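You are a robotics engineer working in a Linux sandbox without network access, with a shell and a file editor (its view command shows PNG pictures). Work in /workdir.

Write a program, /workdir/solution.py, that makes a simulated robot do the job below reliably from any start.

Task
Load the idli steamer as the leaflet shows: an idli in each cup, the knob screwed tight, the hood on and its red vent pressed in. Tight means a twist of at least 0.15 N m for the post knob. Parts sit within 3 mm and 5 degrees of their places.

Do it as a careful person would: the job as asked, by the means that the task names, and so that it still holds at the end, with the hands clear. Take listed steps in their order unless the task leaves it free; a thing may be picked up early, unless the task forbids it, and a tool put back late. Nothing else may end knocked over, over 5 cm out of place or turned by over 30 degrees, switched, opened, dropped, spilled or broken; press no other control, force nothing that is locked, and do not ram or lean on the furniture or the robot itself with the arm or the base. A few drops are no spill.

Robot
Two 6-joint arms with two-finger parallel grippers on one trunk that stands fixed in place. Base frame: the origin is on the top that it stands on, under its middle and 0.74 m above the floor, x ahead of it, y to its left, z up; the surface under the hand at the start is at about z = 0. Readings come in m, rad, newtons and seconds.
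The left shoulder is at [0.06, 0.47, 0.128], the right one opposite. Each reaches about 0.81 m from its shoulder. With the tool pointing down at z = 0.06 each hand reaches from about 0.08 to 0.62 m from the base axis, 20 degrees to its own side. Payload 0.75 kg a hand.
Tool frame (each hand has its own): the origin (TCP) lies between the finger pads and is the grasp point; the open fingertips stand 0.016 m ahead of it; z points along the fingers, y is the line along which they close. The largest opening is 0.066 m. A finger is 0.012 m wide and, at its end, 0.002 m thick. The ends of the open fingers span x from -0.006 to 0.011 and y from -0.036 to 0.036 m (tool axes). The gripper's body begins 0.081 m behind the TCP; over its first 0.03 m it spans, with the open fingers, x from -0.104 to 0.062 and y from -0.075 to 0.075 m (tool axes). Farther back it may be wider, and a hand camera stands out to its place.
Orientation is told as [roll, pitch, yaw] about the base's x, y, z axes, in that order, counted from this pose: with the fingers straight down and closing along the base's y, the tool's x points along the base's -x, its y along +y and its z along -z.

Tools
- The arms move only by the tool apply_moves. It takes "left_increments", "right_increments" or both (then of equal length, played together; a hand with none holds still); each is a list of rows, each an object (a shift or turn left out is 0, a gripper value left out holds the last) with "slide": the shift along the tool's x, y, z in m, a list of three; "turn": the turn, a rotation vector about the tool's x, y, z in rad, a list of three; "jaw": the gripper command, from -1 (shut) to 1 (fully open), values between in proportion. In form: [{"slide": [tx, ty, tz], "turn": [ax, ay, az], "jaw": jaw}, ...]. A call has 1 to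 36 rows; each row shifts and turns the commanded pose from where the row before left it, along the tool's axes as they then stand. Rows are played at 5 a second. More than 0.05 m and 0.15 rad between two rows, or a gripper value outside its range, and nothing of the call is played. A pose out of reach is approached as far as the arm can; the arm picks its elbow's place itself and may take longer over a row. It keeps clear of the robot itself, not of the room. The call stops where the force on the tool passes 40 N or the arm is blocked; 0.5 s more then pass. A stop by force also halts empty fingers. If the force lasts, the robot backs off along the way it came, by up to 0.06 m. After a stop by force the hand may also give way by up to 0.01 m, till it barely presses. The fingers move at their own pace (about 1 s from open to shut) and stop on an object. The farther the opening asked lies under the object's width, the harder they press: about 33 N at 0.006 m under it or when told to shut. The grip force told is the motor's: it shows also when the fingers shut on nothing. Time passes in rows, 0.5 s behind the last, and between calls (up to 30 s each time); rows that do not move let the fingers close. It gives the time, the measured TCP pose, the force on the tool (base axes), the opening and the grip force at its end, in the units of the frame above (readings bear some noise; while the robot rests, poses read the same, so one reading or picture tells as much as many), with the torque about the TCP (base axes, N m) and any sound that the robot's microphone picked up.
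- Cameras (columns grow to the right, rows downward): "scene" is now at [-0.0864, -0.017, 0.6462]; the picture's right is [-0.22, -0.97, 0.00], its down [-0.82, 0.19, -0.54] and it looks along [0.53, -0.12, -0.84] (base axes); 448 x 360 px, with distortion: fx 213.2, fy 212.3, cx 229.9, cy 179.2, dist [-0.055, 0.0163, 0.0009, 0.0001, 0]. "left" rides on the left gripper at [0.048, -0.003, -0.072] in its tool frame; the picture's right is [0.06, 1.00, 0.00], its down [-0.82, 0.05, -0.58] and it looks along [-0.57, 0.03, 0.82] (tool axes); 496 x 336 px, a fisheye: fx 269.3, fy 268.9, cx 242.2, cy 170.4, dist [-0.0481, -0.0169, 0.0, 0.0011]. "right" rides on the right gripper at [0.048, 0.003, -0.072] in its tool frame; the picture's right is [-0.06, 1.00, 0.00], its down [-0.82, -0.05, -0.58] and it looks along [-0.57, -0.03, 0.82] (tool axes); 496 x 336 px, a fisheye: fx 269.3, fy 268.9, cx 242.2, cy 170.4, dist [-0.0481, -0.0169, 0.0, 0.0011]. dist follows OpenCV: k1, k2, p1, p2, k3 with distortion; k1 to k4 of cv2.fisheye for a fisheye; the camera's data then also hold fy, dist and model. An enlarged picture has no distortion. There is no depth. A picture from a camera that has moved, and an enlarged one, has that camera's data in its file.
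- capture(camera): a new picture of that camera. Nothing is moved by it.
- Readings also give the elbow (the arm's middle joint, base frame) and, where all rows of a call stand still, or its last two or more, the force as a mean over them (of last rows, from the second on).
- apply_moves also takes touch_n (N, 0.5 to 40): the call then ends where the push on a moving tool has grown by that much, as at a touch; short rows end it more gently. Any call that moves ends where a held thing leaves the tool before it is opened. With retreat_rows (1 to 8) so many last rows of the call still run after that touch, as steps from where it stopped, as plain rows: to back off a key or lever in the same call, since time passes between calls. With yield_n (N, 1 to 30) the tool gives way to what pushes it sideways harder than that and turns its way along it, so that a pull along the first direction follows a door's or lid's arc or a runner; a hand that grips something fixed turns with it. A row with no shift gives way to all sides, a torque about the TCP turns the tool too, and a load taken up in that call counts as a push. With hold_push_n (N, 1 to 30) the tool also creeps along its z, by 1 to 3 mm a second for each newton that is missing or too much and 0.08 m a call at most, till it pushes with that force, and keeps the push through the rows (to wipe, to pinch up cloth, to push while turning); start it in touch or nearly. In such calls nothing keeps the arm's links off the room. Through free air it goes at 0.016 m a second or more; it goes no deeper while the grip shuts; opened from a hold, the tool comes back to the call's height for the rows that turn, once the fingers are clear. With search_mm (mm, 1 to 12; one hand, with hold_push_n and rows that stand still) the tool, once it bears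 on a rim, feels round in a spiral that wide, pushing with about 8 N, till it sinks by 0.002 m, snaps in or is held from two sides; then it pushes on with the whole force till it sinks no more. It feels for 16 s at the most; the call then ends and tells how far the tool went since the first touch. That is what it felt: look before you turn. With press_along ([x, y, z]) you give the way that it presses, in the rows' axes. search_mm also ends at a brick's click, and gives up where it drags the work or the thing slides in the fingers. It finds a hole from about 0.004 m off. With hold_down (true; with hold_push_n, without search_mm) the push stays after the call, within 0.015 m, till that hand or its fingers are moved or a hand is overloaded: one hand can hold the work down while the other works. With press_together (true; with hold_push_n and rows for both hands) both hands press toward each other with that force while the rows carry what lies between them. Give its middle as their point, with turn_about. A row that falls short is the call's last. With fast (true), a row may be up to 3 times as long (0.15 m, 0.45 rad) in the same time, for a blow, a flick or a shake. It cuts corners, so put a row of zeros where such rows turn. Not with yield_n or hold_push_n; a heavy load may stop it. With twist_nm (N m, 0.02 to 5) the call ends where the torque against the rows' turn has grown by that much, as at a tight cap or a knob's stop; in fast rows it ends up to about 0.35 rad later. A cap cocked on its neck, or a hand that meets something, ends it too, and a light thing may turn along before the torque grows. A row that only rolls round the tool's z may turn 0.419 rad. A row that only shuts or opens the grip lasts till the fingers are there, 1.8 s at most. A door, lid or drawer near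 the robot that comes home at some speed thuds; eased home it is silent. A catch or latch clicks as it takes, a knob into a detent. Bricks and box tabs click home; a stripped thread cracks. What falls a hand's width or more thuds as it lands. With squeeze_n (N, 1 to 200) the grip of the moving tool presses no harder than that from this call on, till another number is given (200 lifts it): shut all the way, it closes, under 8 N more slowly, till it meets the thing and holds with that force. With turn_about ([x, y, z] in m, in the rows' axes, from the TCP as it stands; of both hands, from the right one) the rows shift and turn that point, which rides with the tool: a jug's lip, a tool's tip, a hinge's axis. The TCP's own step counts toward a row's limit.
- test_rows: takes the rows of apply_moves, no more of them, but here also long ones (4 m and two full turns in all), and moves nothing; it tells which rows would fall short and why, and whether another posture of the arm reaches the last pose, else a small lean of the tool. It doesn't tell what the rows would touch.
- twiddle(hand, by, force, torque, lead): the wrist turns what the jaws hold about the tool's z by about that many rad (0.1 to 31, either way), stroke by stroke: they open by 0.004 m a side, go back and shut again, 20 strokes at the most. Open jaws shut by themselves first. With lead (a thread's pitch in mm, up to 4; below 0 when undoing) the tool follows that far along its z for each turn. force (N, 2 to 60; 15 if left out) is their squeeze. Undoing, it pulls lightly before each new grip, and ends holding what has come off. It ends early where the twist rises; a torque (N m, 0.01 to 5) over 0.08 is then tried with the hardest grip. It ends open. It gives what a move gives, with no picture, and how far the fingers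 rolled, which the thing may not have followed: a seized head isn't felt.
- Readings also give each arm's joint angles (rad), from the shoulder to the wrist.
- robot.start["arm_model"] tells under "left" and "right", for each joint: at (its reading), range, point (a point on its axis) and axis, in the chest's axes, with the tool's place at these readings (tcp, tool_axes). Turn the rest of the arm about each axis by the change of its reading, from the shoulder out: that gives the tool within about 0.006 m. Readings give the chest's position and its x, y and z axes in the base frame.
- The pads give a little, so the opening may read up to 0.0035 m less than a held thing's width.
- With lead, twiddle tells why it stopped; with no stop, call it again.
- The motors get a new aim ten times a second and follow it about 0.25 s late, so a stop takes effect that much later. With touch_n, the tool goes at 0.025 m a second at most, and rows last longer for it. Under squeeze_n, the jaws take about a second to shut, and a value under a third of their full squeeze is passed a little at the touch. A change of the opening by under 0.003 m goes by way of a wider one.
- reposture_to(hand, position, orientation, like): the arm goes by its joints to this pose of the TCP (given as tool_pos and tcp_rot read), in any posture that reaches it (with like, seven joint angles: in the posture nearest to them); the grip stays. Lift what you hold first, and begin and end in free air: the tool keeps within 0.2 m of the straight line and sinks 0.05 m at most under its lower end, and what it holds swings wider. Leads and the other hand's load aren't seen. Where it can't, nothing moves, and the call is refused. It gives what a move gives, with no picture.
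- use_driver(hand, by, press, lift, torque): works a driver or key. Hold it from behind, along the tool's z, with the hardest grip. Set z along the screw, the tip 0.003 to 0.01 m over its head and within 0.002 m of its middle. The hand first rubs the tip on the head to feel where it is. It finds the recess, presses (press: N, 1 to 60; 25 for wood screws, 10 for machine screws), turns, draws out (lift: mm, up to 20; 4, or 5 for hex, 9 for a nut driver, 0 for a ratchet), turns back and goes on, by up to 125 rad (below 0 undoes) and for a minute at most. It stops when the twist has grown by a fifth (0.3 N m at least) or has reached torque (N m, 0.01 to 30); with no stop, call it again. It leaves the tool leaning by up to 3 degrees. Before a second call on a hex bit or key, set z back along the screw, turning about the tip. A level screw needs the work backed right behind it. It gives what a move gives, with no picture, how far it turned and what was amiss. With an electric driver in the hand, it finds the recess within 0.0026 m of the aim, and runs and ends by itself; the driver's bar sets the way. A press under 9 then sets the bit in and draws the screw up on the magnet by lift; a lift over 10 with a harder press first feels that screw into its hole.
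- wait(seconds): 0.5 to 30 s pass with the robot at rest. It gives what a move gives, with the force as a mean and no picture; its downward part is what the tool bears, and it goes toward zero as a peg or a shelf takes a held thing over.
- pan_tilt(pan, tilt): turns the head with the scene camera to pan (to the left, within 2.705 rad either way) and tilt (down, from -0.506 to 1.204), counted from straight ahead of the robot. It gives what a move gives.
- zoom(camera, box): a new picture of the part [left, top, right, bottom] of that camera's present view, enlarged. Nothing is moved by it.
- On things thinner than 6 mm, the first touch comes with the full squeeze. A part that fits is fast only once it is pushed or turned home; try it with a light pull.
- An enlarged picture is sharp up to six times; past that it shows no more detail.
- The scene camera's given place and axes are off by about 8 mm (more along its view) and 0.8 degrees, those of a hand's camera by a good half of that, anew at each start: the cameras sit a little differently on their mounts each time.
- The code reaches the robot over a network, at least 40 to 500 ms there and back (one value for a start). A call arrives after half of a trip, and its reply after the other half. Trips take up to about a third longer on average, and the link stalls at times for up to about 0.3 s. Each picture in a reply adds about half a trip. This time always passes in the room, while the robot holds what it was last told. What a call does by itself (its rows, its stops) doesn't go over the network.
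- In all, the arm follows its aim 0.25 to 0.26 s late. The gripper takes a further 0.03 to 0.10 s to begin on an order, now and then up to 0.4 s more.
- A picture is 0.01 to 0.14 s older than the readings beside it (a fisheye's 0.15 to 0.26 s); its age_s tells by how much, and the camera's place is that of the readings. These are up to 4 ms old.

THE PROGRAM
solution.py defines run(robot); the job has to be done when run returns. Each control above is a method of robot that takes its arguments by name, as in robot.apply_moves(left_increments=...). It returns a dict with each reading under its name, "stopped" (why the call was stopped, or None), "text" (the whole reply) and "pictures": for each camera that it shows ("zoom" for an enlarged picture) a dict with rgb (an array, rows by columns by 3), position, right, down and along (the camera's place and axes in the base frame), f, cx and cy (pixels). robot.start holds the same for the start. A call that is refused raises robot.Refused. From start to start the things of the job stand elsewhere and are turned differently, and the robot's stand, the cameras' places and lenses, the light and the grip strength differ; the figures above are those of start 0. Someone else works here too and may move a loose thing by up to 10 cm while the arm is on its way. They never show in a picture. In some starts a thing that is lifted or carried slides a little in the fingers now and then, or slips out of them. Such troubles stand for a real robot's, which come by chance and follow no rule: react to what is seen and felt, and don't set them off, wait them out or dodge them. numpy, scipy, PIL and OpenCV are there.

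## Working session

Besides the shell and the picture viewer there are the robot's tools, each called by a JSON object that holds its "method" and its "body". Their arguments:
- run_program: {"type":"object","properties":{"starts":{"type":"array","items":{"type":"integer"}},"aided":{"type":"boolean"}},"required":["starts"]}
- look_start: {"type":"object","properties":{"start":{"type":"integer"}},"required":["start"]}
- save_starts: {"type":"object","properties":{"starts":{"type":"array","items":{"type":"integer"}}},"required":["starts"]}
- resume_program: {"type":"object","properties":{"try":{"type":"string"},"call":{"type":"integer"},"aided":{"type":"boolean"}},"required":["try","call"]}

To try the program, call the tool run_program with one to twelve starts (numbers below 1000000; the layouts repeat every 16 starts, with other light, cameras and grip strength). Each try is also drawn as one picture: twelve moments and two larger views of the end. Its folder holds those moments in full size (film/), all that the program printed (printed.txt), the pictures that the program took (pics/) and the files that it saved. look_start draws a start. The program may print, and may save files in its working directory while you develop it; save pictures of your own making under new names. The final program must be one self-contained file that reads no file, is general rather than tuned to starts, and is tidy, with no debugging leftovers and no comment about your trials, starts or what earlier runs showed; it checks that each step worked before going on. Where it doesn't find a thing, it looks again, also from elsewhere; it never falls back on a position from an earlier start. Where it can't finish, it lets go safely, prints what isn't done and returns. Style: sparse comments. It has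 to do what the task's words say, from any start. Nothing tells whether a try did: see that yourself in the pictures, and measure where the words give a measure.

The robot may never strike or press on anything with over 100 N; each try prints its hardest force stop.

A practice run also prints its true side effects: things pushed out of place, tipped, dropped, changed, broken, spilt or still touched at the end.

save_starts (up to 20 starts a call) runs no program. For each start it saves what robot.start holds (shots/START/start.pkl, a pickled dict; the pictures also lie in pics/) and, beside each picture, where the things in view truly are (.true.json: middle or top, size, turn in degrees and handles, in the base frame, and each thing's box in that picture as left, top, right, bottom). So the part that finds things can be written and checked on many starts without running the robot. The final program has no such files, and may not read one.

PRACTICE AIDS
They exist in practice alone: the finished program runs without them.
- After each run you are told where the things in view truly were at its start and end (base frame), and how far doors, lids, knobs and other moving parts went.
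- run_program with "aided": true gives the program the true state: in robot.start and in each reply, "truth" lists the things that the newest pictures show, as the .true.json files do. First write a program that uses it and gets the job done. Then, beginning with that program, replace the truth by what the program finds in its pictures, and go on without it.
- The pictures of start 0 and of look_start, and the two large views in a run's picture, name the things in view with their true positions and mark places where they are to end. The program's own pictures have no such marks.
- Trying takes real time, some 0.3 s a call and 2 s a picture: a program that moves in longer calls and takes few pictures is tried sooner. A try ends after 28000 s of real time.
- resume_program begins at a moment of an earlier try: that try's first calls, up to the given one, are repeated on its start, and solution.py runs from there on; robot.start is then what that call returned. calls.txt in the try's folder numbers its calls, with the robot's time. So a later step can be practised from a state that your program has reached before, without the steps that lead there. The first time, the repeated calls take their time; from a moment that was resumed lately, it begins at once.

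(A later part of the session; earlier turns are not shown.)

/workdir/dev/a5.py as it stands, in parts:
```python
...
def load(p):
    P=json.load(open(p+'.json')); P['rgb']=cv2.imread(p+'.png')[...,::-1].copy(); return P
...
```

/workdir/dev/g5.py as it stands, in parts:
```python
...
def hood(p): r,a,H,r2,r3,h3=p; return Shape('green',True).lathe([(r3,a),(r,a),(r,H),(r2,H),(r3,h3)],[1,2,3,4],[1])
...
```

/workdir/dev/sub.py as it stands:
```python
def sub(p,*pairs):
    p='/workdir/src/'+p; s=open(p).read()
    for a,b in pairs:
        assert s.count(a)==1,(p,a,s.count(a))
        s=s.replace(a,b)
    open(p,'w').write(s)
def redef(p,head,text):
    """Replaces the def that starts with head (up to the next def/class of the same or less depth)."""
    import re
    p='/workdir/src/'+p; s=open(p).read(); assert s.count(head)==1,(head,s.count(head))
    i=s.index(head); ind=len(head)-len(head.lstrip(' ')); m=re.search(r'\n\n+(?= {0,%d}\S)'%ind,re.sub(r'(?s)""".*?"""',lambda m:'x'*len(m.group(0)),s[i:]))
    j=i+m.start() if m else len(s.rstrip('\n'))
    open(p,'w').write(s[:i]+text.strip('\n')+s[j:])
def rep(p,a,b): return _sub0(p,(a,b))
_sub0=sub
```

```bash
cd /workdir && cat src/p7_work.py
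```

```text
# ------------------------------------------------------- taking and putting

YAWS = rad(np.arange(0, 360, 7.5))
THIRDS = THIRD * np.arange(3)
SQUEEZE = {CAKE: 10, MOULD: 200, KNOB: 200, VENT: 200, HOOD: 200}
HOVER = {CAKE: .05, MOULD: .085, KNOB: .05, VENT: .05, HOOD: .06}
SPIRAL = np.vstack([np.zeros(3), .002 * circle(6), .004 * circle(10)])
SLIDES = [EYE, shift(0, 0, .006), shift(0, 0, -.006), shift(.006), shift(-.006), shift(0, 0, .012)]
SWINGS = list(turn('y', np.outer([.15, .3, .45, .6, .8], [1, -1]).ravel()))
HUB_TILTS, HOOD_TILTS = np.arange(35, 56, 5), np.arange(40, 61, 5)
CLEARING = np.array([.25, -.08, 0])


def up(height, T):
    return shift(0, 0, height) @ T


def back(T, way):
    return T @ shift(0, 0, -way)


def opening(kind, spare):
    return min(kind.width + spare, OPEN)


def grasps(kind, tilts):
    """Tool poses in the part's own frame, by tilt and yaw."""
    return back(shift(*kind.middle) @ hand(YAWS, rad(tilts)[:, None]), kind.depth)


def cheapest(kind, tilts, cost):
    return grasps(kind, tilts)[np.unravel_index(cost.argmin(), cost.shape)]


def resting(kind, angle):
    """The pose of a part that lies tipped by angle, with its middle over the origin."""
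    T = turn('y', angle) @ shift(*-kind.middle)
    return up(-put(T, kind.hull)[:, 2].min(), T)


def passes(G, way, rise):
    """The poses that a hand goes through at G: drawn back along the fingers, there, and lifted."""
    return np.stack([back(G, way), back(G, way / 2), G, up(rise / 2, G), up(rise, G)], -3)


def best_of(fits):
    """The first fit that is good enough, else the best, where the first has a start."""
    tried = []
    for fit in fits:
        if fit.strength > .85:
            return fit
        tried.append(fit)
    return max(tried, key=lambda fit: fit.strength + .07 * (fit is tried[0]))


class Hands(World):

    def screens(self, thing):
        """What may hide the thing from a hand's camera."""
        near = [t for t in self.things if t is not thing and not t.missing and norm(t.place - thing.place) < .2]
        return [(t.kind.shape, t.T) for t in near]

    def sight(self, arm, thing, doubt, cam=None):
        """The pose of a thing as the hand's camera sees it, sought within doubt of its known place; or None."""
        kind = thing.kind
        cam = cam or arm.picture(None if kind is DISH else thing.hull(doubt))
        tip = .03 if kind is CAKE or thing.aboard and kind is not DISH else .005
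        prior = (.008, .008, .002 if thing.aboard or kind is CAKE else .0012, tip, tip, .1 if kind is MOULD else .001)

        def guesses():
            if doubt < .01 or thing.aboard or lean(thing.T) > .3:
                yield thing.T
            for _, place in seek(cam, kind, thing.place, doubt, 3) if doubt >= .01 else ():
                guess = shift(*place - thing.place) @ thing.T
                if kind is MOULD and norm(place - thing.place) > .015:
                    guess = squared(guess, mould_pose(cam, place))
                yield guess
            if doubt >= .01 and not thing.aboard:
                yield from shift(*np.vstack([np.zeros(3), .007 * circle(5)]).T) @ thing.T

        def fitted(T):
            shape, reaches = POST if kind is DISH else kind.shape, narrowing(cam, put(T, kind.middle), min(doubt, .006))
            return Fit([cam], shape, T, reaches, prior, self.screens(thing), shift(*kind.middle))

        fit = best_of(map(fitted, guesses()))
        if kind is CAKE and .5 < fit.strength < .85:        # it may lean on something
            fit = best_of([fit, fitted(fit.T)])
        # Nothing lies under the table.
        ray, sunk = put(fit.T, kind.middle) - cam.pose[:3, 3], -.002 - put(fit.T, kind.hull)[:, 2].min()
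        return shift(*ray * max(sunk, 0) / min(ray[2], -.02)) @ fit.T if fit.good else None

    def look(self, arm, thing, doubt=.025, cam=None):
        """Brings a thing's pose up to date; the whole steamer goes with any part that sits on it."""
        T = self.sight(arm, thing, doubt, cam)
        if T is not None and thing.home:
            self.move_steamer(thing, T)
        elif T is not None:
            thing.T = T
        return T is not None

    def pick_cost(self, arm, thing, tilts, gone=(), extra=()):
        kind = thing.kind
        poses = thing.T @ grasps(kind, tilts)
        cost = self.space(thing, *gone, extra=extra).cost(arm, passes(poses, HOVER[kind], .03), opening(kind, .013))
        for pose in thing.failed:
            cost += 3 * ramp(norm((poses - pose)[..., :3, :3].reshape(*cost.shape, 9)), 1.2, 0)
        return cost

    def put_cost(self, arm, thing, target, tilts, rise):
        """By tilt and grasp yaw, for the best of the turns that the part may be given at target."""
        kind = thing.kind
        cost = self.space(thing).cost(arm, passes(target @ grasps(kind, tilts), .03, rise), opening(kind, .008))
        if kind is MOULD and target[2, 3] > .01:
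            return np.tile(cost.reshape(len(tilts), 3, -1).min(1), 3)
        return cost.min(1, keepdims=True)

    def distrust(self, thing):
        """The thing has to be found anew."""
        thing.missing, thing.aboard = not thing.home, thing.home
        self.phantoms.append(thing.place)

    def grasp(self, arm, thing, tilts, later):
        """Shuts the fingers on the thing with the best grasp, given what each would cost later on."""
        kind = thing.kind
        for _ in range(3):
            cost, before = self.pick_cost(arm, thing, tilts) + later, thing.place
            if not np.isfinite(cost).any():
                self.distrust(thing)
                raise Trouble('there is no room to grasp the ' + kind.name)
            grasp = cheapest(kind, tilts, cost)
            thing.failed.append(thing.T @ grasp)
            self.go(arm, back(thing.T @ grasp, HOVER[kind]))
            if not self.look(arm, thing):
                self.distrust(thing)
                raise Trouble('the %s is not where it was' % kind.name)
            if norm(thing.place - before) < .01:
                break
            thing.failed.pop()
        goal = thing.T @ grasp
        arm.jaws(opening(kind, .013))
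        arm.slide(back(goal, .012))
        arm.slide(goal, speed=.04, free=False)
        if not arm.settle(goal, [0, 0, kind.depth], (.001, .001, .025)) and norm((arm.tool() - goal)[:3, 3]) > .003:
            arm.slide(back(goal, .04), free=False)
            raise Trouble('the fingers did not get round the ' + kind.name)
        arm.jaws(0, squeeze_n=SQUEEZE[kind])
        arm.load, arm.grip = thing, inv(arm.tool()) @ thing.T
        arm.grip[1, 3] -= put(arm.grip, kind.middle)[1]
        self.check_grip(arm)

    def take(self, arm, thing, tilts, later):
        self.grasp(arm, thing, tilts, later)
        thing.aboard = thing.fallen = False
        arm.slide(up(.025, arm.tool()))
        self.look_at_load(arm)
        thing.failed = []

    def check_grip(self, arm):
        thing = arm.load
        thing.T = arm.tool() @ arm.grip
        if abs(arm.width + .001 - thing.kind.width) > .005:
            arm.load, thing.missing, thing.aboard = None, not thing.home, thing.home
            raise Trouble('the %s is not in the fingers' % thing.kind.name)

    def look_at_load(self, arm):
        """Measures how the load lies in the fingers; returns how far it has slid."""
        self.check_grip(arm)
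        thing, kind = arm.load, arm.load.kind
        cam, before = arm.picture(thing.hull(.012)), thing.hull()
        prior = (.002 if kind is KNOB else .004, .0007, .004, .015, .04 if kind in (CAKE, KNOB) else .1, .015)

        def fitted(T, doubt):
            return Fit([cam], kind.shape, T, narrowing(cam, put(T, kind.middle), doubt), prior, pivot=inv(T) @ pads)

        pads = arm.tool() @ shift(0, 0, kind.depth)
        fit = fitted(thing.T, .002)
        for slips, enough in ((SLIDES, .85), (SWINGS[:2 if kind is CAKE else None], .6 if kind in SMALL else .85)):
            if fit.strength < enough:
                others = (fitted(pads @ slip @ inv(pads) @ thing.T, .006) for slip in slips)
                fit = best_of(itertools.chain([fit], others))
        if norm(put(fit.T, kind.hull) - put(thing.T, kind.hull)).max() > .003:
            fit = fitted(fit.T, .003)
        if fit.strength < .45:
            if thing.fallen:        # it is only being put aside
                return 0.
            thing.fallen = True
            raise Trouble('the %s lies badly in the fingers' % kind.name)
        thing.T, arm.grip = fit.T, inv(arm.tool()) @ fit.T
        return norm(thing.hull() - before).max()

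    def room(self, arm, target, rise, turns=YAWS):
        """The cost of putting the load at target, for each of the turns about target's axis."""
        poses = target @ turn('z', turns) @ inv(arm.grip)
        return self.space().cost(arm, passes(poses, .03, rise), opening(arm.load.kind, .008))

    def bring(self, arm, target, rise, turns=YAWS):
        """Carries the load to rise above target; returns the best of the turns."""
        cost = self.room(arm, target, rise, turns)
        if not np.isfinite(cost).any():
            raise Trouble('no room to put the %s down' % arm.load.kind.name)
        turned = turn('z', turns[cost.argmin()])
        self.go(arm, up(rise, target @ turned @ inv(arm.grip)))
        if self.look_at_load(arm) > .004 and not np.isfinite(self.room(arm, target @ turned, rise, np.zeros(1))).all():
            raise Trouble('the %s has slid too far in the fingers' % arm.load.kind.name)
        return turned

    def aim(self, arm, T, slack):
        """Moves the load to T, closely."""
        for _ in range(3):
            arm.slide(T @ inv(arm.grip), speed=.05)
            arm.settle(T @ inv(arm.grip), arm.grip[:3, 3], slack)
            if self.look_at_load(arm) < .0012:
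                break

    def lower(self, arm, T, speed=.04):
        """Moves the load toward T, in touch with something; returns how far it stays above."""
        arm.slide(T @ inv(arm.grip), speed=speed, free=False)
        self.check_grip(arm)
        return arm.load.place[2] - T[2, 3]

    def release(self, arm, way=.03):
        thing, arm.load = arm.load, None
        arm.jaws(opening(thing.kind, .008))
        arm.slide(back(arm.tool(), way))

    def set_down(self, arm, spot):
        thing = arm.load
        spot = spot @ self.bring(arm, spot, .03)
        self.lower(arm, up(-.002, spot))
        self.release(arm)
        thing.T = shift(*put(thing.T, thing.kind.middle)[:2]) @ turn('z', heading(thing.T))

    def spots(self, thing):
        """Free places on the table, the handiest first."""
        radius = thing.kind.columns[0, 2] + .028
        places = self.bare[self.bare[:, 2] > radius] * [1, 1, 0]
        places = places[self.vacant(places, radius, thing) & (places[:, 0] > .1)]
        return shift(*places[np.argsort(norm(places - CLEARING))].T)

    def relay(self, thing, tilts, gone=(), extra=()):
        """Moves a thing to where the right hand can grasp it with one of the tilts, if there is such a place."""
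        anyhow = np.arange(-30, 61, 10)
        for arm in sorted(self.arms, key=lambda arm: norm(thing.place - arm.foot[:3, 3]) + .1 * (arm is self.left)):
            pick = self.pick_cost(arm, thing, anyhow)
            for spot in self.spots(thing)[:120 * (pick.min() < 12):3]:
                if self.pick_cost(self.right, Thing(thing.kind, spot), tilts, [thing, *gone], extra).min() < 1.5:
                    later = self.put_cost(arm, thing, spot, anyhow, .03)
                    if later.min() < 1.5 and (pick + later).min() < 14:
                        self.park(self.left if arm is self.right else self.right)
                        self.take(arm, thing, anyhow, later)
                        self.set_down(arm, spot)
                        self.park(self.left)
                        return
        for hood in self.all(HOOD, aboard=False) if thing.kind in SMALL else ():        # it may hem the thing in
            hemmed, freed = (self.pick_cost(self.right, thing, anyhow, without).min() for without in ([], [hood]))
            if hemmed > 12 > freed:
                self.relay(hood, HOOD_TILTS)

    def toppled(self, thing):
        """Looks from close by how a part lies that may have fallen, and whether it is there at all."""
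        arm, kind = self.right, thing.kind
        ways = (0, 0), (50, 20), (-50, 20), (0, 35)
        if not any(self.view(arm, thing.place + [0, 0, .012], *way, .14) for way in ways):
            return False
        cam = arm.picture(thing.hull(.03))
        tips, play = (rad([25, 55]), .1) if kind is CAKE else (rad([50, 90]), .01)
        rests = [EYE] + [resting(kind, np.pi)] * (kind is not CAKE)
        rests += [turn('z', yaw) @ resting(kind, tip) for yaw in YAWS[::4] for tip in tips]
        fits = [self.lying(cam, thing, kind.shape, T, play)
                for _, place in seek(cam, kind, thing.place * [1, 1, 0], .03) for T in shift(*place) @ rests]
        fits = [fit for fit in fits if fit.good or kind is not CAKE]
        if not fits:
            self.distrust(thing)
            return False
        thing.T = max((fit.T for fit in fits), key=lambda T: sharpness(cam, kind.shape, T) + .3 * (lean(T) < .3))
        return lean(thing.T) > .3 or kind is CAKE and self.upturned(thing)

    def lying(self, cam, thing, shape, T, play):
        """The fit of a part that lies on the table about as T tells."""
        return Fit([cam], shape, T, narrowing(cam, T[:3, 3], .006), (.008, .008, .003, play, play, .3),
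                   self.screens(thing), inv(T) @ shift(*put(T, thing.kind.middle)))

    def upturned(self, idli):
        """Whether an idli has its flat side up, which shows only from low down."""
        arm, tilts, level = self.right, np.array([50, 55]), shift(*idli.place[:2], .003)
        cost = self.pick_cost(arm, Thing(CAKE, level), tilts)
        if cost.min() < 2:
            idli.fallen = False
            self.go(arm, back(level @ cheapest(CAKE, tilts, cost), .06))
            cam = arm.picture(idli.hull(.025))
            for _, place in seek(cam, CAKE, idli.place * [1, 1, 0], .03):
                fit = self.lying(cam, idli, FLAT_SIDE, shift(*place) @ resting(CAKE, np.pi), .05)
                if self.lying(cam, idli, FLAT_SIDE, fit.T, .05).strength > .85:
                    idli.T = shift(*idli.place[:2], .002) @ resting(CAKE, np.pi)
        return lean(idli.T) > .3

    def stand_up(self, thing):
        """Brings a toppled part upright by quarter turns; an idli tips over the rest of the way itself."""
        arm, kind = self.right, thing.kind
        tilts, halfway = np.arange(-135, 136, 10), resting(kind, np.pi / 2)
        if kind is CAKE:
            tilts, halfway = np.r_[-40:41:10, 140], up(.004, resting(kind, rad(77)))
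        for _ in range(5):
            thing.fallen = self.toppled(thing)
            if not thing.fallen:
                return
            pick, options = self.pick_cost(arm, thing, tilts), []
            for spot in self.spots(thing)[:48:16]:
                stood = self.put_cost(arm, thing, spot, tilts, .03)
                options.append((stood, spot))
                for T in () if (pick + stood).min() < 6 else spot @ turn('z', YAWS[::4]) @ halfway:
                    after = (self.pick_cost(arm, Thing(kind, T), tilts, [thing]) + stood).min()
                    options.append((self.put_cost(arm, thing, T, tilts, .03) + min(after, 10) + 6, T))
            later, goal = min(options, key=lambda option: (pick + option[0]).min())
            self.take(arm, thing, tilts, later)
            self.set_down(arm, goal)
        raise Trouble('the %s does not stand up' % kind.name)
```

```bash
cd /workdir && cat src/p8_steps.py
```

```text
# ------------------------------------------------------------------ the job

ROLL_LIMIT = 2.7
KNOB_SEAT, VENT_SEAT, HOOD_TOP = (COLLAR + 3 * HUB) * MM, .1663, .176
TIGHT = .3
ASKEW = rad(3.5)
TRIES = 7


class Job(Hands):

    def __init__(self, robot):
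        super().__init__(robot)
        self.checked, self.squarings = 0, 0

    def seated(self, kind):
        return [t for t in self.all(kind) if t.home]

    def on_top(self):
        """The idlis that lie on the top mould."""
        return [t for t in self.all(CAKE, aboard=True) if t.place[2] > self.tiers[-1].place[2] - .003]

    def lacking(self, kind):
        return COUNT[kind] - sum(not t.missing for t in self.all(kind))

    def locate(self, kind):
        """Seeks things that are not accounted for: from the head, then with the hand where the head cannot see."""
        if self.lacking(kind):
            self.survey()
        self.tend(kind)
        if self.lacking(kind) and kind is KNOB and self.checked == 3:
            self.search_post()
        tall = [t.place * [1, 1, 0] for t in self.all(DISH) + self.all(HOOD, aboard=False)]
        lost = [t.place * [1, 1, 0] for t in self.all(kind) if t.missing]
        ways = (0, -10), (40, 5), (-40, 5), (0, 30)
        for point in lost + [p + .15 * unit(p) for p in tall] + list(grid([.3, -.17, 0], (.12, .3), (.24, .3))):
            if self.lacking(kind) and any(self.view(self.right, point, *way, .26) for way in ways):
                cam = self.right.picture()
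                self.mask(cam)
                fits = self.detect(cam, kind, point, .16, min(COUNT[kind], 5))
                self.match(kind, cam, [fit for fit in fits if fit.good])
                self.tend(kind)

    def tend(self, kind):
        for thing in self.all(kind, aboard=False):
            if thing.fallen and not thing.missing and kind in SMALL:
                self.stand_up(thing)

    def search_mould(self):
        """An idli that was lost on the way may have fallen on the top mould."""
        cam, mould = self.inspect(), self.tiers[-1]
        taken = np.array([t.place[:2] for t in [mould, *self.on_top()]])
        doubtful = sorted(self.all(CAKE, aboard=False), key=lambda t: 2 * t.missing + t.fallen)
        for _, place in seek(cam, CAKE, mould.place + [0, 0, .007], .07, 2,
                             lambda X: norm(X[:, None, :2] - taken).min(1) > .03):
            fit = Fit([cam], CAKE.shape, shift(*place), narrowing(cam, place, .006), (.008, .008, .004, .1, .1, .001),
                      self.screens(mould), shift(*CAKE.middle))
            if doubtful and fit.good and abs(fit.T[2, 3] - place[2]) < .012:
                idli = doubtful.pop()
                idli.T, idli.aboard, idli.missing = fit.T, True, False
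                idli.home = any(norm(put(fit.T, CAKE.middle) - put(cup, CAKE.middle)) < .003 for cup in self.cups())

    def search_post(self):
        """A knob that was lost from the hand may still be on the post."""
        cam = self.inspect()
        for score, place in seek(cam, KNOB, put(self.one(DISH).T, [0, 0, KNOB_SEAT + .004]), .006):
            for knob in self.all(KNOB) if score > .5 else ():
                knob.T, knob.aboard, knob.missing = shift(*place), True, False

    def find(self, kind):
        """The things of a kind that are still to be put; one that lies badly on the steamer comes first."""
        self.locate(kind)
        found = [t for t in self.all(kind) if not t.home and not t.missing]
        if not found:
            raise Trouble('no %s was found' % kind.name)
        return [t for t in found if t.aboard] or found

    def inspect(self):
        """Measures from above where the steamer stands; returns the picture."""
        arm, dish = self.right, self.one(DISH)
        top = (self.tiers or [dish])[-1]
        for yaw, tilt in ((0, -5), (-40, 5), (30, 15)):
            if self.view(arm, top.place + [0, 0, .02], yaw, tilt, max(.2, .26 - top.place[2])):
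                cam = arm.picture(np.vstack([dish.hull(.01), top.hull(.015)]))
                if self.look(arm, top, .025, cam):
                    self.look(arm, dish, .003, cam)
                    return cam
        raise Trouble('the steamer is not where it was')

    def thread(self, arm, seat, top, depth, slack):
        """Lowers the load by depth into or over what it meets at the height top above seat."""
        for offset in SPIRAL:
            there = shift(*offset) @ seat
            self.aim(arm, up(top + .0025, there), slack)
            if self.lower(arm, up(top - depth, there), speed=.02) < depth / 2:
                return there
            self.lower(arm, up(top + .006, there))
            self.look_at_load(arm)
        raise Trouble('the %s does not go on' % arm.load.kind.name)

    def full_stack(self):
        """Stand-ins for the steamer when it is loaded."""
        top = up((COLLAR + 2 * HUB) * MM, self.one(DISH).T)
        return [Thing(MOULD, top)] + [Thing(CAKE, top @ shift(*(cup + [0, 0, CUP_FLOOR]) * MM)) for cup in CUPS]

    def make_room(self):
        """The knob and the vent are moved now if the loaded steamer would be in the way of taking them."""
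        gone, extra = self.all(MOULD, aboard=False) + self.all(CAKE, aboard=False), self.full_stack()
        for kind, tilts in ((KNOB, np.zeros(1)), (VENT, np.arange(0, 31, 10))):
            self.locate(kind)
            for thing in self.all(kind, aboard=False):
                if not thing.missing and self.pick_cost(self.right, thing, tilts, gone, extra).min() > 4:
                    self.relay(thing, tilts, gone, extra)
            gone = gone + self.all(KNOB) + self.all(HOOD)
            extra = extra + [Thing(HOOD, up(LEDGE * MM, self.one(DISH).T))]

    def nudge(self, part, height, *moves):
        """Grips a part of the steamer at that height, as it would a knob, takes it through the moves and lets go."""
        arm, spot = self.right, up(height - KNOB.middle[2], upright(part.T))
        cost = sum(self.pick_cost(arm, Thing(KNOB, T), HUB_TILTS, [part]) for T in (spot, moves[-1] @ spot))
        if not np.isfinite(cost).any():
            raise Trouble('there is no room to grasp the ' + part.kind.name)
        goal = spot @ cheapest(KNOB, HUB_TILTS, cost)
        self.go(arm, back(goal, .05))
        arm.jaws(opening(KNOB, .013))
        arm.slide(goal)
        arm.settle(goal, [0, 0, KNOB.depth], (.001, .001, .025))
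        arm.jaws(0, squeeze_n=SQUEEZE[KNOB])
        if arm.width > .004:
            arm.slide(*moves @ arm.tool(), speed=.03, free=False)
            self.move_steamer(part, moves[-1] @ part.T)
        arm.jaws(opening(KNOB, .013))
        arm.slide(back(arm.tool(), .05))

    def draw_steamer(self):
        """Carries the steamer a little way off by its post if the hood leaves the hand no room at the cups."""
        dish, hood = self.one(DISH), self.one(HOOD)
        if not hood or len(self.tiers) > 2 or norm(hood.place - dish.place) > .195:
            return
        self.inspect()
        places = dish.place + .03 * circle(24)
        vacant = self.vacant(places, .092, *[t for t in self.things if t.aboard])
        way = shift(*places[(norm(places - hood.place) + .015 * vacant).argmax()] - dish.place)
        self.nudge(dish, .152, up(.005, EYE), up(.005, way), way)
        self.survey()

    def stack_mould(self):
        arm, dish, tilts = self.right, self.one(DISH), HUB_TILTS
        if self.tiers:
            self.survey()
        else:
            self.inspect()
            self.draw_steamer()
            self.find_post()
        self.make_room()
        height = (COLLAR + HUB * len(self.tiers)) * MM
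        top = STUD_TOP * MM - height
        mould = min(self.find(MOULD), key=lambda t: norm(t.place - SHOULDER['right']))
        later = self.put_cost(arm, mould, up(height, dish.T), tilts, top + .015)
        far = norm(mould.place - SHOULDER['right']) > .735
        if far or not (self.pick_cost(arm, mould, tilts) + later).min() < later.min() + 3:
            self.relay(mould, tilts)
        self.inspect()
        self.take(arm, mould, tilts, later)
        seat = up(height, dish.T)
        seat = seat @ self.bring(arm, seat, top + .015, THIRDS)
        self.check_steamer()
        seat = self.thread(arm, seat, top, .012, (.0006, .001, .012))
        if self.lower(arm, up(-.002, seat)) > .005 and self.lower(arm, up(-.012, seat)) > .015:
            self.lower(arm, up(top + .01, seat))
            raise Trouble('the mould does not go down the post')
        mould.T, mould.aboard, mould.home = seat, True, True
        self.tiers.append(mould)
        self.release(arm, .06)
        self.look(arm, mould, .007)

    def cups(self):
        return [upright(self.tiers[-1].T @ shift(*(cup + [0, 0, CUP_FLOOR]) * MM)) for cup in CUPS]

    def fill_cup(self):
        arm, mould, tilts = self.right, self.tiers[-1], np.arange(-25, 26, 5)
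        self.draw_steamer()
        loose = self.find(CAKE)
        plans = {i: self.put_cost(arm, loose[0], cup, tilts, .035) for i, cup in enumerate(self.cups())
                 if all(norm(t.place - cup[:3, 3]) > .02 for t in self.seated(CAKE))}
        order = sorted(plans, key=lambda i: -min(plans[i].min(), 50) + 99 * np.isinf(plans[i].min()))
        later = plans[order[0]]
        if not np.isfinite(later).any():
            raise Trouble('there is no room at the cups')
        # Those that the growing stack will hem in go first.
        costs = [(self.pick_cost(arm, t, tilts) + later).min()
                 - min(self.pick_cost(arm, t, tilts[::2], extra=self.full_stack()).min(), 8) for t in loose]
        idli = loose[np.argmin(costs)]
        if not np.isfinite(min(costs)):
            self.relay(idli, tilts[[later.argmin()]])
        self.take(arm, idli, tilts, later)

        def cup(index, off):
            """Where the idli is let go: with the fingertips over the cup's rim, off farther from the post."""
            T = self.cups()[index]
            tips = put(T @ inv(arm.grip), np.vstack(finger_points(arm.width)))[:, 2].min()
            outward = unit((T[:3, 3] - mould.place) * [1, 1, 0])
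            return up(max(.002, mould.place[2] + CUP_RIM * MM + .002 - tips), shift(*off * outward) @ T)

        def price(way):
            return self.room(arm, cup(*way), .035).min() - 400 * way[1] + 40 * order.index(way[0])

        index, off = min(itertools.product(order, (.006, .003, 0)), key=price)
        turned = self.bring(arm, cup(index, off), .035)
        cam = arm.picture(mould.hull(.007))
        if not self.look(arm, mould, .007, cam):
            self.check_steamer()
        cam.cover(idli.hull())
        rgb, seen = cam.read(cam.project(put(self.cups()[index], grid([0, 0, .008], .016, .004))))
        if seen.sum() > 8 and tint(rgb, 'white')[seen].mean() > .7:
            raise Trouble('the cup is taken')
        arm.slide(up(.006, cup(index, .7 * off)) @ turned @ inv(arm.grip))
        self.aim(arm, cup(index, .0005) @ turned, (.0008, .001, .04))
        idli.T, idli.aboard = self.cups()[index], True
        self.release(arm, .04)
        cam = arm.picture()
        self.look(arm, mould, .004, cam)
        self.check_cup(idli, cam, .004)

    def check_cup(self, idli, cam, slack):
        T = self.sight(self.right, idli, .006, cam)
        idli.home = T is None or norm(put(T, CAKE.middle)[:2] - put(idli.T, CAKE.middle)[:2]) < slack
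        if not idli.home:
            idli.T = T
            raise Trouble('an idli does not sit in its cup')
        rgb, seen = cam.read(cam.project(put(idli.T, circle(12) * .012 + CAKE.middle)))
        if T is None and (tint(rgb, 'orange') * seen).mean() > .8:
            idli.home, idli.aboard, idli.missing = False, False, True
            raise Trouble('a cup is empty')

    def askew(self):
        return abs(wrap(heading(self.tiers[-1].T) - heading(self.one(DISH).T), THIRD)) > ASKEW

    def square_mould(self):
        """Turns the top mould back by its hub, unless it is the dish that has turned."""
        mould = self.tiers[-1]
        if len(self.tiers) < 3:
            self.find_post()
        if self.askew():
            self.nudge(mould, .0375, squared(mould.T, self.one(DISH).T) @ inv(mould.T))

    def check_tier(self):
        """Looks at the full mould from above."""
        cam = self.inspect()
        while self.askew() and self.squarings < 4:
            self.squarings += 1
            self.square_mould()
            cam = self.inspect()
        for idli in self.on_top():
            if idli.home:
                idli.T = min(self.cups(), key=lambda cup: norm(cup[:3, 3] - idli.place))
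                self.check_cup(idli, cam, .003)
        self.checked = len(self.tiers)

    def set_knob(self):
        arm, knob, tilts = self.right, self.find(KNOB)[0], np.zeros(1)
        if knob.aboard:
            return
        dish = self.one(DISH)
        later = self.put_cost(arm, knob, up(STUD_TOP * MM, dish.T), tilts, .035)
        if not (self.pick_cost(arm, knob, tilts) + later).min() < 12:
            self.relay(knob, tilts)
        self.take(arm, knob, tilts, later)
        turned = self.bring(arm, up(STUD_TOP * MM, dish.T), .035)
        if not self.look(arm, self.tiers[-1], .007):
            self.check_steamer()
        seat = up(STUD_TOP * MM, dish.T) @ turned
        self.aim(arm, up(.003, seat), (.0005, .001, .012))
        self.lower(arm, up(-.004, seat), speed=.015)
        knob.aboard = True

    def stroke(self, arm):
        """Turns the knob till the wrist's end, bearing down so that the dish stays; False where the twist rose."""
        level = arm.tool()[2, 3]
        while arm.q[5] < ROLL_LIMIT - .1 and arm.tool()[2, 3] > level - .0035:      # the fingers may slide down
            arm.press(min(13, .42 * arm.squeeze))
            if not arm.roll(min(ROLL_LIMIT - arm.q[5], 1.85), .06, twist_nm=.13):
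                return False
        return True

    def tighten(self, arm):
        """Turns on in small steps; returns the twist that was reached."""
        arm.press(10)
        level, felt = arm.tool()[2, 3], [0, 0, 0]
        while len(felt) < 25 and np.mean(felt[-3:]) < TIGHT and arm.tool()[2, 3] > level - .003 and arm.roll(.03, .04):
            felt.append(arm.reply['right_moment'][2])
        return np.mean(felt[-3:])

    def regrip(self, arm, knob):
        if arm.load:
            arm.press(0)
            arm.load = None
            arm.jaws(.054)
        else:
            cost = self.pick_cost(arm, knob, np.zeros(1))[0]
            above = up(.05, upright(knob.T) @ grasps(KNOB, np.zeros(1))[0, cost.argmin()])
            self.go(arm, above)
            arm.jaws(.054)
            if self.look(arm, knob, .012):
                arm.slide(shift(*put(knob.T, KNOB.middle) - put(above, [0, 0, KNOB.depth])) @ above)
        arm.roll(-ROLL_LIMIT - arm.q[5], .4)
        knob.T = upright(knob.T)
        T = self.sight(arm, knob, .005)
        if T is None:
            knob.aboard, knob.missing = False, True
            raise Trouble('the knob is not to be seen on the post')
        dish = self.one(DISH)
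        self.move_steamer(dish, shift(*(T - dish.T)[:2, 3]) @ dish.T)
        knob.T = upright(T)
        pads = shift(*put(T, KNOB.middle)) @ hand(heading(arm.tool() @ DOWN), 0)
        goal = pads @ shift(-.001, 0, -KNOB.depth - .001)
        arm.settle(goal, [0, 0, KNOB.depth], (.001, .0015, .025))
        arm.jaws(0, squeeze_n=SQUEEZE[KNOB])
        arm.load, arm.grip = knob, inv(arm.tool()) @ knob.T
        self.check_grip(arm)

    def screw_knob(self):
        arm, knob, dish = self.right, self.one(KNOB), self.one(DISH)
        snug, felt = not arm.load, 0
        for strokes in range(18):
            if strokes or snug:
                self.regrip(arm, knob)
            height = knob.place[2] - dish.place[2]
            if snug:
                felt = self.tighten(arm)
            snug = felt > TIGHT / 2 if snug else not self.stroke(arm)
            self.check_grip(arm)
            knob.T[2, 3] = max(knob.T[2, 3], dish.place[2] + height - .002)
            if felt >= TIGHT:
                break
        arm.press(0)
        self.release(arm, .04)
        knob.T = up(height, dish.T)
        if felt < TIGHT or height > KNOB_SEAT + .004:
            raise Trouble('the knob does not come tight on the mould')
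        knob.T, knob.home = up(KNOB_SEAT, dish.T), True

    def put_hood(self):
        arm, dish, tilts, rise = self.right, self.one(DISH), HOOD_TILTS, .175
        self.survey()
        self.make_room()
        hood = self.find(HOOD)[0]
        later = self.put_cost(arm, hood, up(LEDGE * MM, dish.T), tilts, rise)
        if not hood.aboard:
            if not (self.pick_cost(arm, hood, tilts) + later).min() < later.min() + 8:
                self.relay(hood, tilts)
            self.inspect()
        self.take(arm, hood, tilts, later)
        seat = up(LEDGE * MM, dish.T)
        seat = seat @ self.bring(arm, seat, rise)
        self.check_steamer()
        self.aim(arm, up(.03, seat), (.001, .002, .01))
        seat = self.thread(arm, seat, .009, .01, (.0006, .001, .01))
        hood.aboard = True
        self.release(arm, .06)
        self.look(arm, hood, .007)
        off = put(hood.T, HOOD.middle) - put(seat, HOOD.middle)
        if norm(off[:2]) > .004 or off[2] > .003:
            raise Trouble('the hood does not sit in the dish')
        hood.T, hood.home = shift(*off) @ seat, True

    def press_vent(self):
        arm, vent, hood, tilts = self.right, self.find(VENT)[0], self.one(HOOD), np.arange(0, 31, 10)
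        later = self.put_cost(arm, vent, up(HOOD_TOP, hood.T), tilts, .03)
        if not (self.pick_cost(arm, vent, tilts) + later).min() < 12:
            self.relay(vent, tilts)
        self.take(arm, vent, tilts, later)
        turned = self.bring(arm, up(HOOD_TOP, hood.T), .03)
        if not self.look(arm, hood, .007):
            self.check_steamer()
        arm.heard = []
        seat = self.thread(arm, up(VENT_SEAT, hood.T) @ turned, HOOD_TOP - VENT_SEAT, .0075, (.0005, .001, .015))
        vent.T, vent.aboard = up(.0015, seat), True
        self.release(arm, .04)
        if not self.look(arm, vent, .005) or norm(vent.place - put(hood.T, [0, 0, VENT_SEAT])) > .006:
            raise Trouble('the vent is not in the hood')
        self.push(arm, put(vent.T, [0, 0, VENT.rings[-1, 1]]))
        if arm.heard[-1:] != ['snap']:
            raise Trouble('the vent did not snap in')
        vent.home = True

    def push(self, arm, point):
        """Presses down on the point with the shut fingertips till something snaps."""
        tips = np.array([[-.002, 0, .016], [.008, 0, .016]])
        T = arm.tool()
        corners = put(T, tips)
        T = shift(*point - [*corners.mean(0)[:2], corners[:, 2].min()]) @ T
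        arm.jaws(0, squeeze_n=SQUEEZE[CAKE])
        arm.slide(up(.012, T))
        arm.slide(up(.001, T), speed=.03, free=False)
        for force in (10, 16, 22, 28):
            if 'snap' not in arm.heard:
                arm.press(force)
        arm.press(0)
        arm.slide(up(.04, arm.tool()))

    def put_aside(self, arm):
        """Leaves the load on the steamer if it is there, else sets it on the table, upright if that can be done."""
        self.check_grip(arm)
        thing = arm.load
        if thing.aboard:
            arm.press(0)
            return self.release(arm, .04)
        held = shift(*-put(thing.T, thing.kind.middle)[:2], -thing.hull()[:, 2].min()) @ thing.T
        for pose, height in itertools.product((EYE, held), (0, .004, .008, .016)):
            for spot in self.spots(thing)[:150:5] @ up(height, pose):
                if self.room(arm, spot, .03).min() < 4 + 500 * height:
                    thing.fallen |= pose is held
                    return self.set_down(arm, spot)
        raise Trouble('there is no free place for the ' + thing.kind.name)

    def recover(self):
        for arm in self.arms:
            any(self.attempt(self.put_aside, arm) for _ in range(3) if arm.load)
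            if arm.load:        # the last resort: down where it is, till it touches
                arm.load.missing = True
                arm.slide(up(-arm.load.hull()[:, 2].min(), arm.tool()), free=False, touch_n=10)
                self.release(arm)
            arm.jaws(OPEN)
        if self.calibrated:
            self.survey()
        if self.checked < len(self.tiers):
            self.search_mould()

    def remaining(self):
        """The steps that are still to be done, in their order."""
        tiers, idlis, knob = len(self.tiers), len(self.seated(CAKE)), self.one(KNOB)
        steps = [] if self.calibrated else [self.calibrate]
        for tier in range(1, 4):
            steps += [self.stack_mould] * (tiers < tier) + [self.fill_cup] * min(3, 3 * tier - idlis)
            steps += [self.check_tier] * (self.checked < tier)
        steps += [self.set_knob] * (not (knob and knob.aboard))
        last = {KNOB: self.screw_knob, HOOD: self.put_hood, VENT: self.press_vent}
        return steps + [action for kind, action in last.items() if not self.seated(kind)]

    def attempt(self, action, *arguments):
        try:
            action(*arguments)
        except Exception as trouble:
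            print('%s: %s' % (action.__name__.replace('_', ' '), trouble))
            return False
        return True


def run(robot):
    job = Job(robot)
    fewest, failures = np.inf, 0
    while job.remaining() and failures < TRIES:
        if len(job.remaining()) < fewest:
            fewest, failures = len(job.remaining()), 0
        if not job.attempt(job.remaining()[0]):
            failures += 1
            any(job.attempt(job.recover) for _ in range(4))
    for arm in job.arms:
        job.attempt(job.park, arm)
    if job.remaining():
        print('Not done:', ', '.join(action.__name__.replace('_', ' ') for action in job.remaining()))
```

```bash
cd /workdir && cat src/dbg.py | cut -c1-260; grep -l "draw_steamer" runs/*/dbg.txt | head -30; ls runs/042_start242/snap | sort -n | tr '\n' ' '
```

```text
# ==== dev instrumentation (not in the final file)
import time, traceback, functools, os
LOG=open('dbg.txt','w'); ST=dict(t=0,depth=0,n=0,truth=[],job=None,t0=time.time())
np.set_printoptions(linewidth=220,suppress=True,precision=1)
def log(*a): print('%6.1f'%ST['t'],' '*ST['depth'],*a,file=LOG,flush=True)
def show(cam,fits=(),g=.75):
    im=(255*(np.clip(cam.rgb[...,::-1],0,255)/255.)**g).astype(np.uint8)
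    for f in fits:
        for c,X,n,goal,w,rim in f.marks:
            if c is not cam: continue
            uv=cam.project(put(f.T,X))
            for u,r,k in zip(uv,((uv-goal)*n).sum(1),w):
                cv2.circle(im,tuple(int(x) for x in u*8),9,(255,0,255) if k==0 else (255,255,0) if abs(r)<1.5 else (0,0,255),-1,cv2.LINE_AA,3)
    return im
import pickle
REC=dict(calls=[],fits=[],truth=[])
_read=Arm.read
def read(self,reply):
    _read(self,reply)
    if hasattr(self,'command'): REC['calls'].append(dict(call=ST.get('call'),t=ST['t'],side=self.side,q=self.q.copy(),command=self.command.copy(),bias=self.bias.copy(),F=reply[self.side+'_ft_force'],M=reply[self.side+'_moment'],width=self.width,load=self.load 
Arm.read=read
_picture=Arm.picture
def picture(self,points=None):
    cam=_picture(self,points); cam.meta=dict(call=ST.get('call'),last=ST.get('last'),side=self.side,tool=self.tool(),width=self.width,pose=cam.pose); return cam
Arm.picture=picture
_fit=Fit.__init__
def fit_init(self,cams,shape,T,*a,**k):
    _fit(self,cams,shape,T,*a,**k)
    import sys
    who=sys._getframe(1).f_code.co_name
    fr=sys._getframe(1)
    while who in ('<listcomp>','<genexpr>','best_of','fitted','lying'): fr=fr.f_back; who=fr.f_code.co_name
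    if who in ('toppled','detect','study','find_post','find_fingers') or ST.get('quiet'): return
    ST['n']+=1; name='f%03d_%s'%(ST['n'],who.strip('<>'))
    os.makedirs('fits',exist_ok=True); cv2.imwrite('fits/%s.jpg'%name,show(cams[0],[self]))
    d=gap(inv(T)@self.T)
    REC['fits'].append(dict(name=name,meta=getattr(cams[0],'meta',None),kind=([x.name for x in (DISH,MOULD,CAKE,KNOB,VENT,HOOD) if x.shape is shape]+['post'])[0],guess=T,T=self.T,share=self.share))
    log(name,shape.colour,'share %.2f/%.2f n %d'%(self.share,self.strength,self.count),'at',self.T[:3,3]*1000,'moved',(self.T-T)[:3,3]*1000,'lean %.1f turned %.1f'%(np.degrees(lean(self.T)),np.degrees(d[5])))
Fit.__init__=fit_init
def name_of(a):
    return a.kind.name+str((a.place*1000).round()) if isinstance(a,Thing) else a.side if isinstance(a,Arm) else str((a[:3,3]*1000).round(1)) if getattr(a,'shape',0)==(4,4) else ''
def traced(cls,name,after=None):
    f=getattr(cls,name)
    @functools.wraps(f)
    def g(self,*a,**k):
        if after is None: log('>',name,*[name_of(x) for x in a])
        ST['depth']+=1
        try: r=f(self,*a,**k)
        except Trouble as e:
            if not getattr(e,'seen',0): log('!! TROUBLE',e); e.seen=1
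            raise
        finally: ST['depth']-=1
        if after: log(name,after(self,r,*a,**k))
        return r
    setattr(cls,name,g)
def force(arm): return 'F %s w %.1f'%(np.array(arm.reply[arm.side+'_ft_force']),arm.width*1000)
def off(arm,T): return 'off %s %s'%((arm.tool()@arm.grip-T)[:3,3]*1000,np.degrees(gap(arm.tool()@arm.grip@inv(T))[3:]))
def pose(T): return 'at %s yaw %.0f tilt %.0f'%(T[:3,3]*1000,np.degrees(np.arctan2(-T[0,1],T[1,1])),np.degrees(np.arctan2(-T[2,0],-T[2,2])))
for n in [n for c in (Job,Hands) for n in vars(c) if n in 'stack_mould fill_cup check_tier set_knob screw_knob put_hood press_vent recover take relay set_down inspect thread put_aside push search_mould stand_up draw_steamer square_mould'.split()]+['calibrate',
traced(Job,'aim',lambda s,r,arm,T,*a,**k: off(arm,T)+' '+force(arm))
traced(Job,'lower',lambda s,r,arm,T,*a,**k: 'to %.1f '%(T[2,3]*1000)+off(arm,T)+' '+force(arm))
traced(Job,'go',lambda s,r,arm,T,*a,**k: arm.side+' '+pose(T)+' off %s'%((arm.tool()-T)[:3,3]*1000))
traced(Job,'look_at_load',lambda s,r,arm,*a,**k: 'slid %.1f middle in tool %s rot %s '%(r*1000,put(arm.grip,arm.load.kind.middle)*1000,np.degrees(np.arctan2(arm.grip[:2,2],-arm.grip[2,2])))+force(arm))
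def tr(*names): return str([(t['centre'],t['yaw'])+((t['tilt'],) if t['tilt'] else ()) for n in names for t in ST['truth'] if t['name']==n])
def wrist(a): return 'q6 %.2f Mz %.2f '%(a.q[5],a.reply[a.side+'_moment'][2])+force(a)+' tcp %s '%(a.tool()[:3,3]*1000)+tr('steamer dish','post knob')
traced(Arm,'press',lambda s,r,*a,**k: '%s '%a+wrist(s))
traced(Arm,'roll',lambda s,r,*a,**k: wrist(s))
traced(Job,'toppled',lambda s,r,t: '%s lean %.0f az %.0f at %s '%(r,np.degrees(lean(t.T)),np.degrees(np.arctan2(t.T[1,2],t.T[0,2])),put(t.T,t.kind.middle)*1000)+(tr('post knob' if t.kind is KNOB else 'steam vent') if t.kind is not CAKE else str([(x['centre'],x
def rel():
    d=[t for t in ST['truth'] if t['name']=='steamer dish']
    return d and str([((t['yaw']-d[0]['yaw']+60)%120-60,t['tilt']) for t in sorted(ST['truth'],key=lambda t:t['centre'][2]) if t['name']=='idli mould' and t['centre'][2]>.03])
_inspect=Job.inspect
def inspect(self):
    r=_inspect(self); d=self.one(DISH)
    log('  steamer',d.place*1000,'yaw %.1f'%np.degrees(wrap(heading(d.T)-np.pi/2,THIRD)),'top askew',[round(float(np.degrees(wrap(heading(t.T)-heading(d.T),THIRD))),1) for t in self.tiers[-1:]],'true',tr('steamer dish'),rel()); return r
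Job.inspect=inspect
_detect=Job.detect
def detect(self,cam,kind,middle,half,count):
    r=_detect(self,cam,kind,middle,half,count)
    if kind is DISH or len(r)<count-1: log('  detect',kind.name,len(r),'of',count,[(f.T[:2,3]*1000,round(f.share,2)) for f in r[:1]])
    return r
Job.detect=detect
traced(Job,'tour',lambda s,r,arm,v: 'gain %s head %s'%(arm.gain*100,s.head_gain*100))
KINDS={k.name:k for k in (DISH,MOULD,CAKE,KNOB,VENT,HOOD)}
class Saver(pickle.Pickler):
    def persistent_id(s,o): return o.name if isinstance(o,Kind) else 'robot' if isinstance(o,Spy) else 'class '+o.__name__ if isinstance(o,type) and o in (Job,Arm,Thing,Cam) else None
def snapshot(job):
    n=ST.get('call',0); os.makedirs('snap',exist_ok=True); log('snapshot',n)
    Saver(open('snap/%d.pkl'%n,'wb')).dump((job,job.robot.start,ST['t']))
def restore(robot,run,call):
    class Loader(pickle.Unpickler):
        def persistent_load(s,p): return robot if p=='robot' else globals()[p[6:]] if p.startswith('class ') else KINDS[p]
    job,robot.start,ST['t']=Loader(open('/workdir/runs/%s/snap/%d.pkl'%(run,call),'rb')).load(); ST['call']=call
    for t in job.things: t.fallen=getattr(t,'fallen',False)
    job.head_gain=getattr(job,'head_gain',1); job.credit=getattr(job,'credit',.03); job.squarings=getattr(job,'squarings',0)
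    for a in job.arms: a.gain=getattr(a,'gain',np.ones(3)); a.read(a.reply)
    return job
_attempt=Job.attempt
def attempt(self,action,*a):
    snapshot(self)
    def loud():
        try: action(*a)
        except Trouble: raise
        except Exception: log('!! EXC',traceback.format_exc()); raise
    loud.__name__=action.__name__
    return _attempt(self,loud)
Job.attempt=attempt
class Spy:
    def __init__(s,r): s.r=r; s.start=r.start; s.Refused=r.Refused
    def __getattr__(s,name):
        f=getattr(s.r,name)
        def g(**k):
            r=f(**k); ST['t']=r.get('time_s',ST['t'])
            if r.get('truth'): ST['truth']=r['truth']
            extra=[l for l in r['text'].split('\n') if not l.startswith(('left_','right_','time_s','chest','head pan'))] if name not in('capture','zoom','pan_tilt') else []
            extra=[l for l in extra if not l.startswith('Played')]
            ST['call']=ST.get('call',0)+1; ST['last']=name
            extra=[l for l in extra if l.strip() and not l.startswith(('stopped: no','truth')) and 'joints allow' not in l]
            if extra or r.get('stopped'): log('  ##',name,r.get('stopped'),'|'.join(extra)[:300])
            if r.get('truth'): REC['truth'].append((ST['call'],r['truth']))
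            return r
        return g
_run=run
def run(robot):
    try: DEV(Spy(robot))
    except Exception: log(traceback.format_exc()); print('EXC',traceback.format_exc()[-300:])
    try: log('TRUTH',tr('steamer dish','idli mould','idli','post knob','steamer hood','steam vent'))
    except Exception: pass
    pickle.dump(REC,open('rec.pkl','wb'))
    log('end; real %.0f s'%(time.time()-ST['t0']))
DEV=_run
runs/027_start139/dbg.txt
runs/028_start200/dbg.txt
runs/028_start202/dbg.txt
runs/028_start203/dbg.txt
runs/028_start204/dbg.txt
runs/028_start205/dbg.txt
runs/028_start206/dbg.txt
runs/028_start207/dbg.txt
runs/032_start1006/dbg.txt
runs/032_start1018/dbg.txt
runs/032_start1024/dbg.txt
runs/032_start1039/dbg.txt
runs/032_start1048/dbg.txt
runs/032_start1058/dbg.txt
runs/032_start201/dbg.txt
runs/032_start206/dbg.txt
runs/034_start1015/dbg.txt
runs/034_start1022/dbg.txt
runs/034_start1030/dbg.txt
runs/034_start209/dbg.txt
runs/034_start211/dbg.txt
runs/034_start212/dbg.txt
runs/034_start213/dbg.txt
runs/034_start214/dbg.txt
runs/034_start215/dbg.txt
runs/034_start219/dbg.txt
runs/034_start220/dbg.txt
runs/034_start221/dbg.txt
runs/035_start222/dbg.txt
runs/035_start223/dbg.txt
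0.pkl 46.pkl 99.pkl 123.pkl 145.pkl 165.pkl 167.pkl 200.pkl 224.pkl 244.pkl 262.pkl 264.pkl 312.pkl 332.pkl 349.pkl 371.pkl 373.pkl 391.pkl 427.pkl 437.pkl 445.pkl 504.pkl 514.pkl 522.pkl 624.pkl 667.pkl 724.pkl 
```

```bash
cd /workdir && for f in runs/*/dbg.txt; do n=$(grep -A1 "> draw_steamer" $f | grep -c "> inspect"); [ $n -gt 0 ] && echo $f $n; done; python3 - <<'E'
import pickle,glob,json
for d in sorted(glob.glob('shots/*'),key=lambda s:int(s.split('/')[1])):
    fs=glob.glob(d+'/pics/*scene*.true.json') or glob.glob(d+'/*.true.json')
    if not fs: continue
    t=json.load(open(fs[0]))
    t=t if isinstance(t,list) else t.get('things',t)
    try:
        dish=[x for x in t if x['name']=='steamer dish'][0]['centre']; hood=[x for x in t if x['name']=='steamer hood'][0]['centre']
    except Exception as e: continue
    dd=((dish[0]-hood[0])**2+(dish[1]-hood[1])**2)**.5
    s=int(d.split('/')[1])
    if dd<.205: print(s,s%16,round(dd,3))
E
```

```text
0 0 0.204
144 0 0.204
1008 0 0.204
1024 0 0.204
1040 0 0.204
1056 0 0.204
```

```bash
cd /workdir && grep -l draw_steamer dev/*.py; for f in $(grep -l draw_steamer dev/x*.py); do echo "# $f"; cat $f; done; grep -c "draw_steamer" runs/03[6-9]*/dbg.txt; ls runs | grep -E "^03[6-9]"; for f in runs/0{27,28,29,30,31,32,33}*/dbg.txt; do grep -A2 "> draw_steamer" $f | grep -E "go right" | head -1 | sed "s|^|$f |" | cut -c1-150; done | head
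```

```text
dev/e61.py
dev/e63.py
runs/036_start228/dbg.txt:0
runs/036_start229/dbg.txt:0
runs/036_start230/dbg.txt:0
runs/036_start231/dbg.txt:0
runs/037_start222/dbg.txt:0
runs/038_start223/dbg.txt:0
runs/039_start227/dbg.txt:0
036_start228
036_start229
036_start230
036_start231
037_start222
038_start223
039_start227
runs/028_start200/dbg.txt   89.8   go right at [ 385.2 -148.5  188. ] yaw 45 tilt 5 off [ 0.4  0.7 -5.1]
runs/028_start202/dbg.txt  104.0   go right at [ 382.6 -152.   188.6] yaw 45 tilt 5 off [ 0.2  1.1 -2.7]
runs/028_start203/dbg.txt  182.2   go right at [ 324.6 -101.   189.1] yaw 54 tilt 5 off [-0.3  1.1 -4.3]
runs/028_start204/dbg.txt   97.9   go right at [ 318.7 -117.4  189.2] yaw 54 tilt 5 off [-0.3 -0.  -2.9]
runs/028_start205/dbg.txt   95.3   go right at [ 373.9 -155.9  188.3] yaw 45 tilt 5 off [ 0.9  0.1 -4.3]
runs/028_start206/dbg.txt   93.2   go right at [ 332.8 -102.   189.2] yaw 53 tilt 5 off [-0.9  0.9 -4. ]
runs/028_start207/dbg.txt  100.1   go right at [ 328.8 -103.3  188.8] yaw 54 tilt 5 off [ 0.6  0.  -5.7]
runs/032_start1006/dbg.txt   89.7   go right at [ 330.7 -105.6  188.7] yaw 53 tilt 5 off [ 0.4  2.  -3.8]
runs/032_start1018/dbg.txt   85.9   go right at [ 379.4 -151.4  189. ] yaw 45 tilt 5 off [-0.   1.3 -2.9]
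runs/032_start1024/dbg.txt   97.6   go right at [ 405.6 -215.9  188.7] yaw 36 tilt 5 off [-0.9 -0.9 -3.7]grep: runs/029*/dbg.txt: No such file or directory
grep: runs/030*/dbg.txt: No such file or directory
grep: runs/031*/dbg.txt: No such file or directory
```

```bash
cd /workdir && ls runs | sed 's/_start/ /' | awk '{a[$1]=a[$1]" "$2} END{for(k in a) print k":"a[k]}' | sort | tail -25; grep -n "draw_steamer" dev/e61.py dev/e63.py | cut -c1-200 | head; for f in runs/*/dbg.txt; do awk -v f=$f '/> draw_steamer/{s=NR} s&&NR==s+1&&/> inspect/{print f, $0}' $f; done | head
```

```text
019: 108 109 112 113 114 115
020: 116 117 118 119 120 121 122 123
022: 116 117 119 130 131 135 138 139
023: 139
024: 139
025: 139
026: 139
027: 139
028: 200 201 202 203 204 205 206 207
032: 1006 1018 1024 1039 1048 1058 201 206
033: 1018
034: 1015 1022 1030 209 211 212 213 214 215 219 220 221
035: 222 223 224 225 226 227
036: 228 229 230 231
037: 222
038: 223
039: 227
040: 232 233 234 235 236 237 238 239
041: 240 241 242 243
042: 240 241 242 243 244 245 246 247
043: 245
044: 242
045: 245
046: 242
047: 245
dev/e61.py:74:sub('dbg.py',("stand_up draw_steamer'","stand_up draw_steamer square_mould'"),("['calibrate','survey']","['calibrate','survey','find_post']"),
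dev/e63.py:2:redef('p8_steps.py','    def draw_steamer(','''
dev/e63.py:21:    def draw_steamer(self):
```

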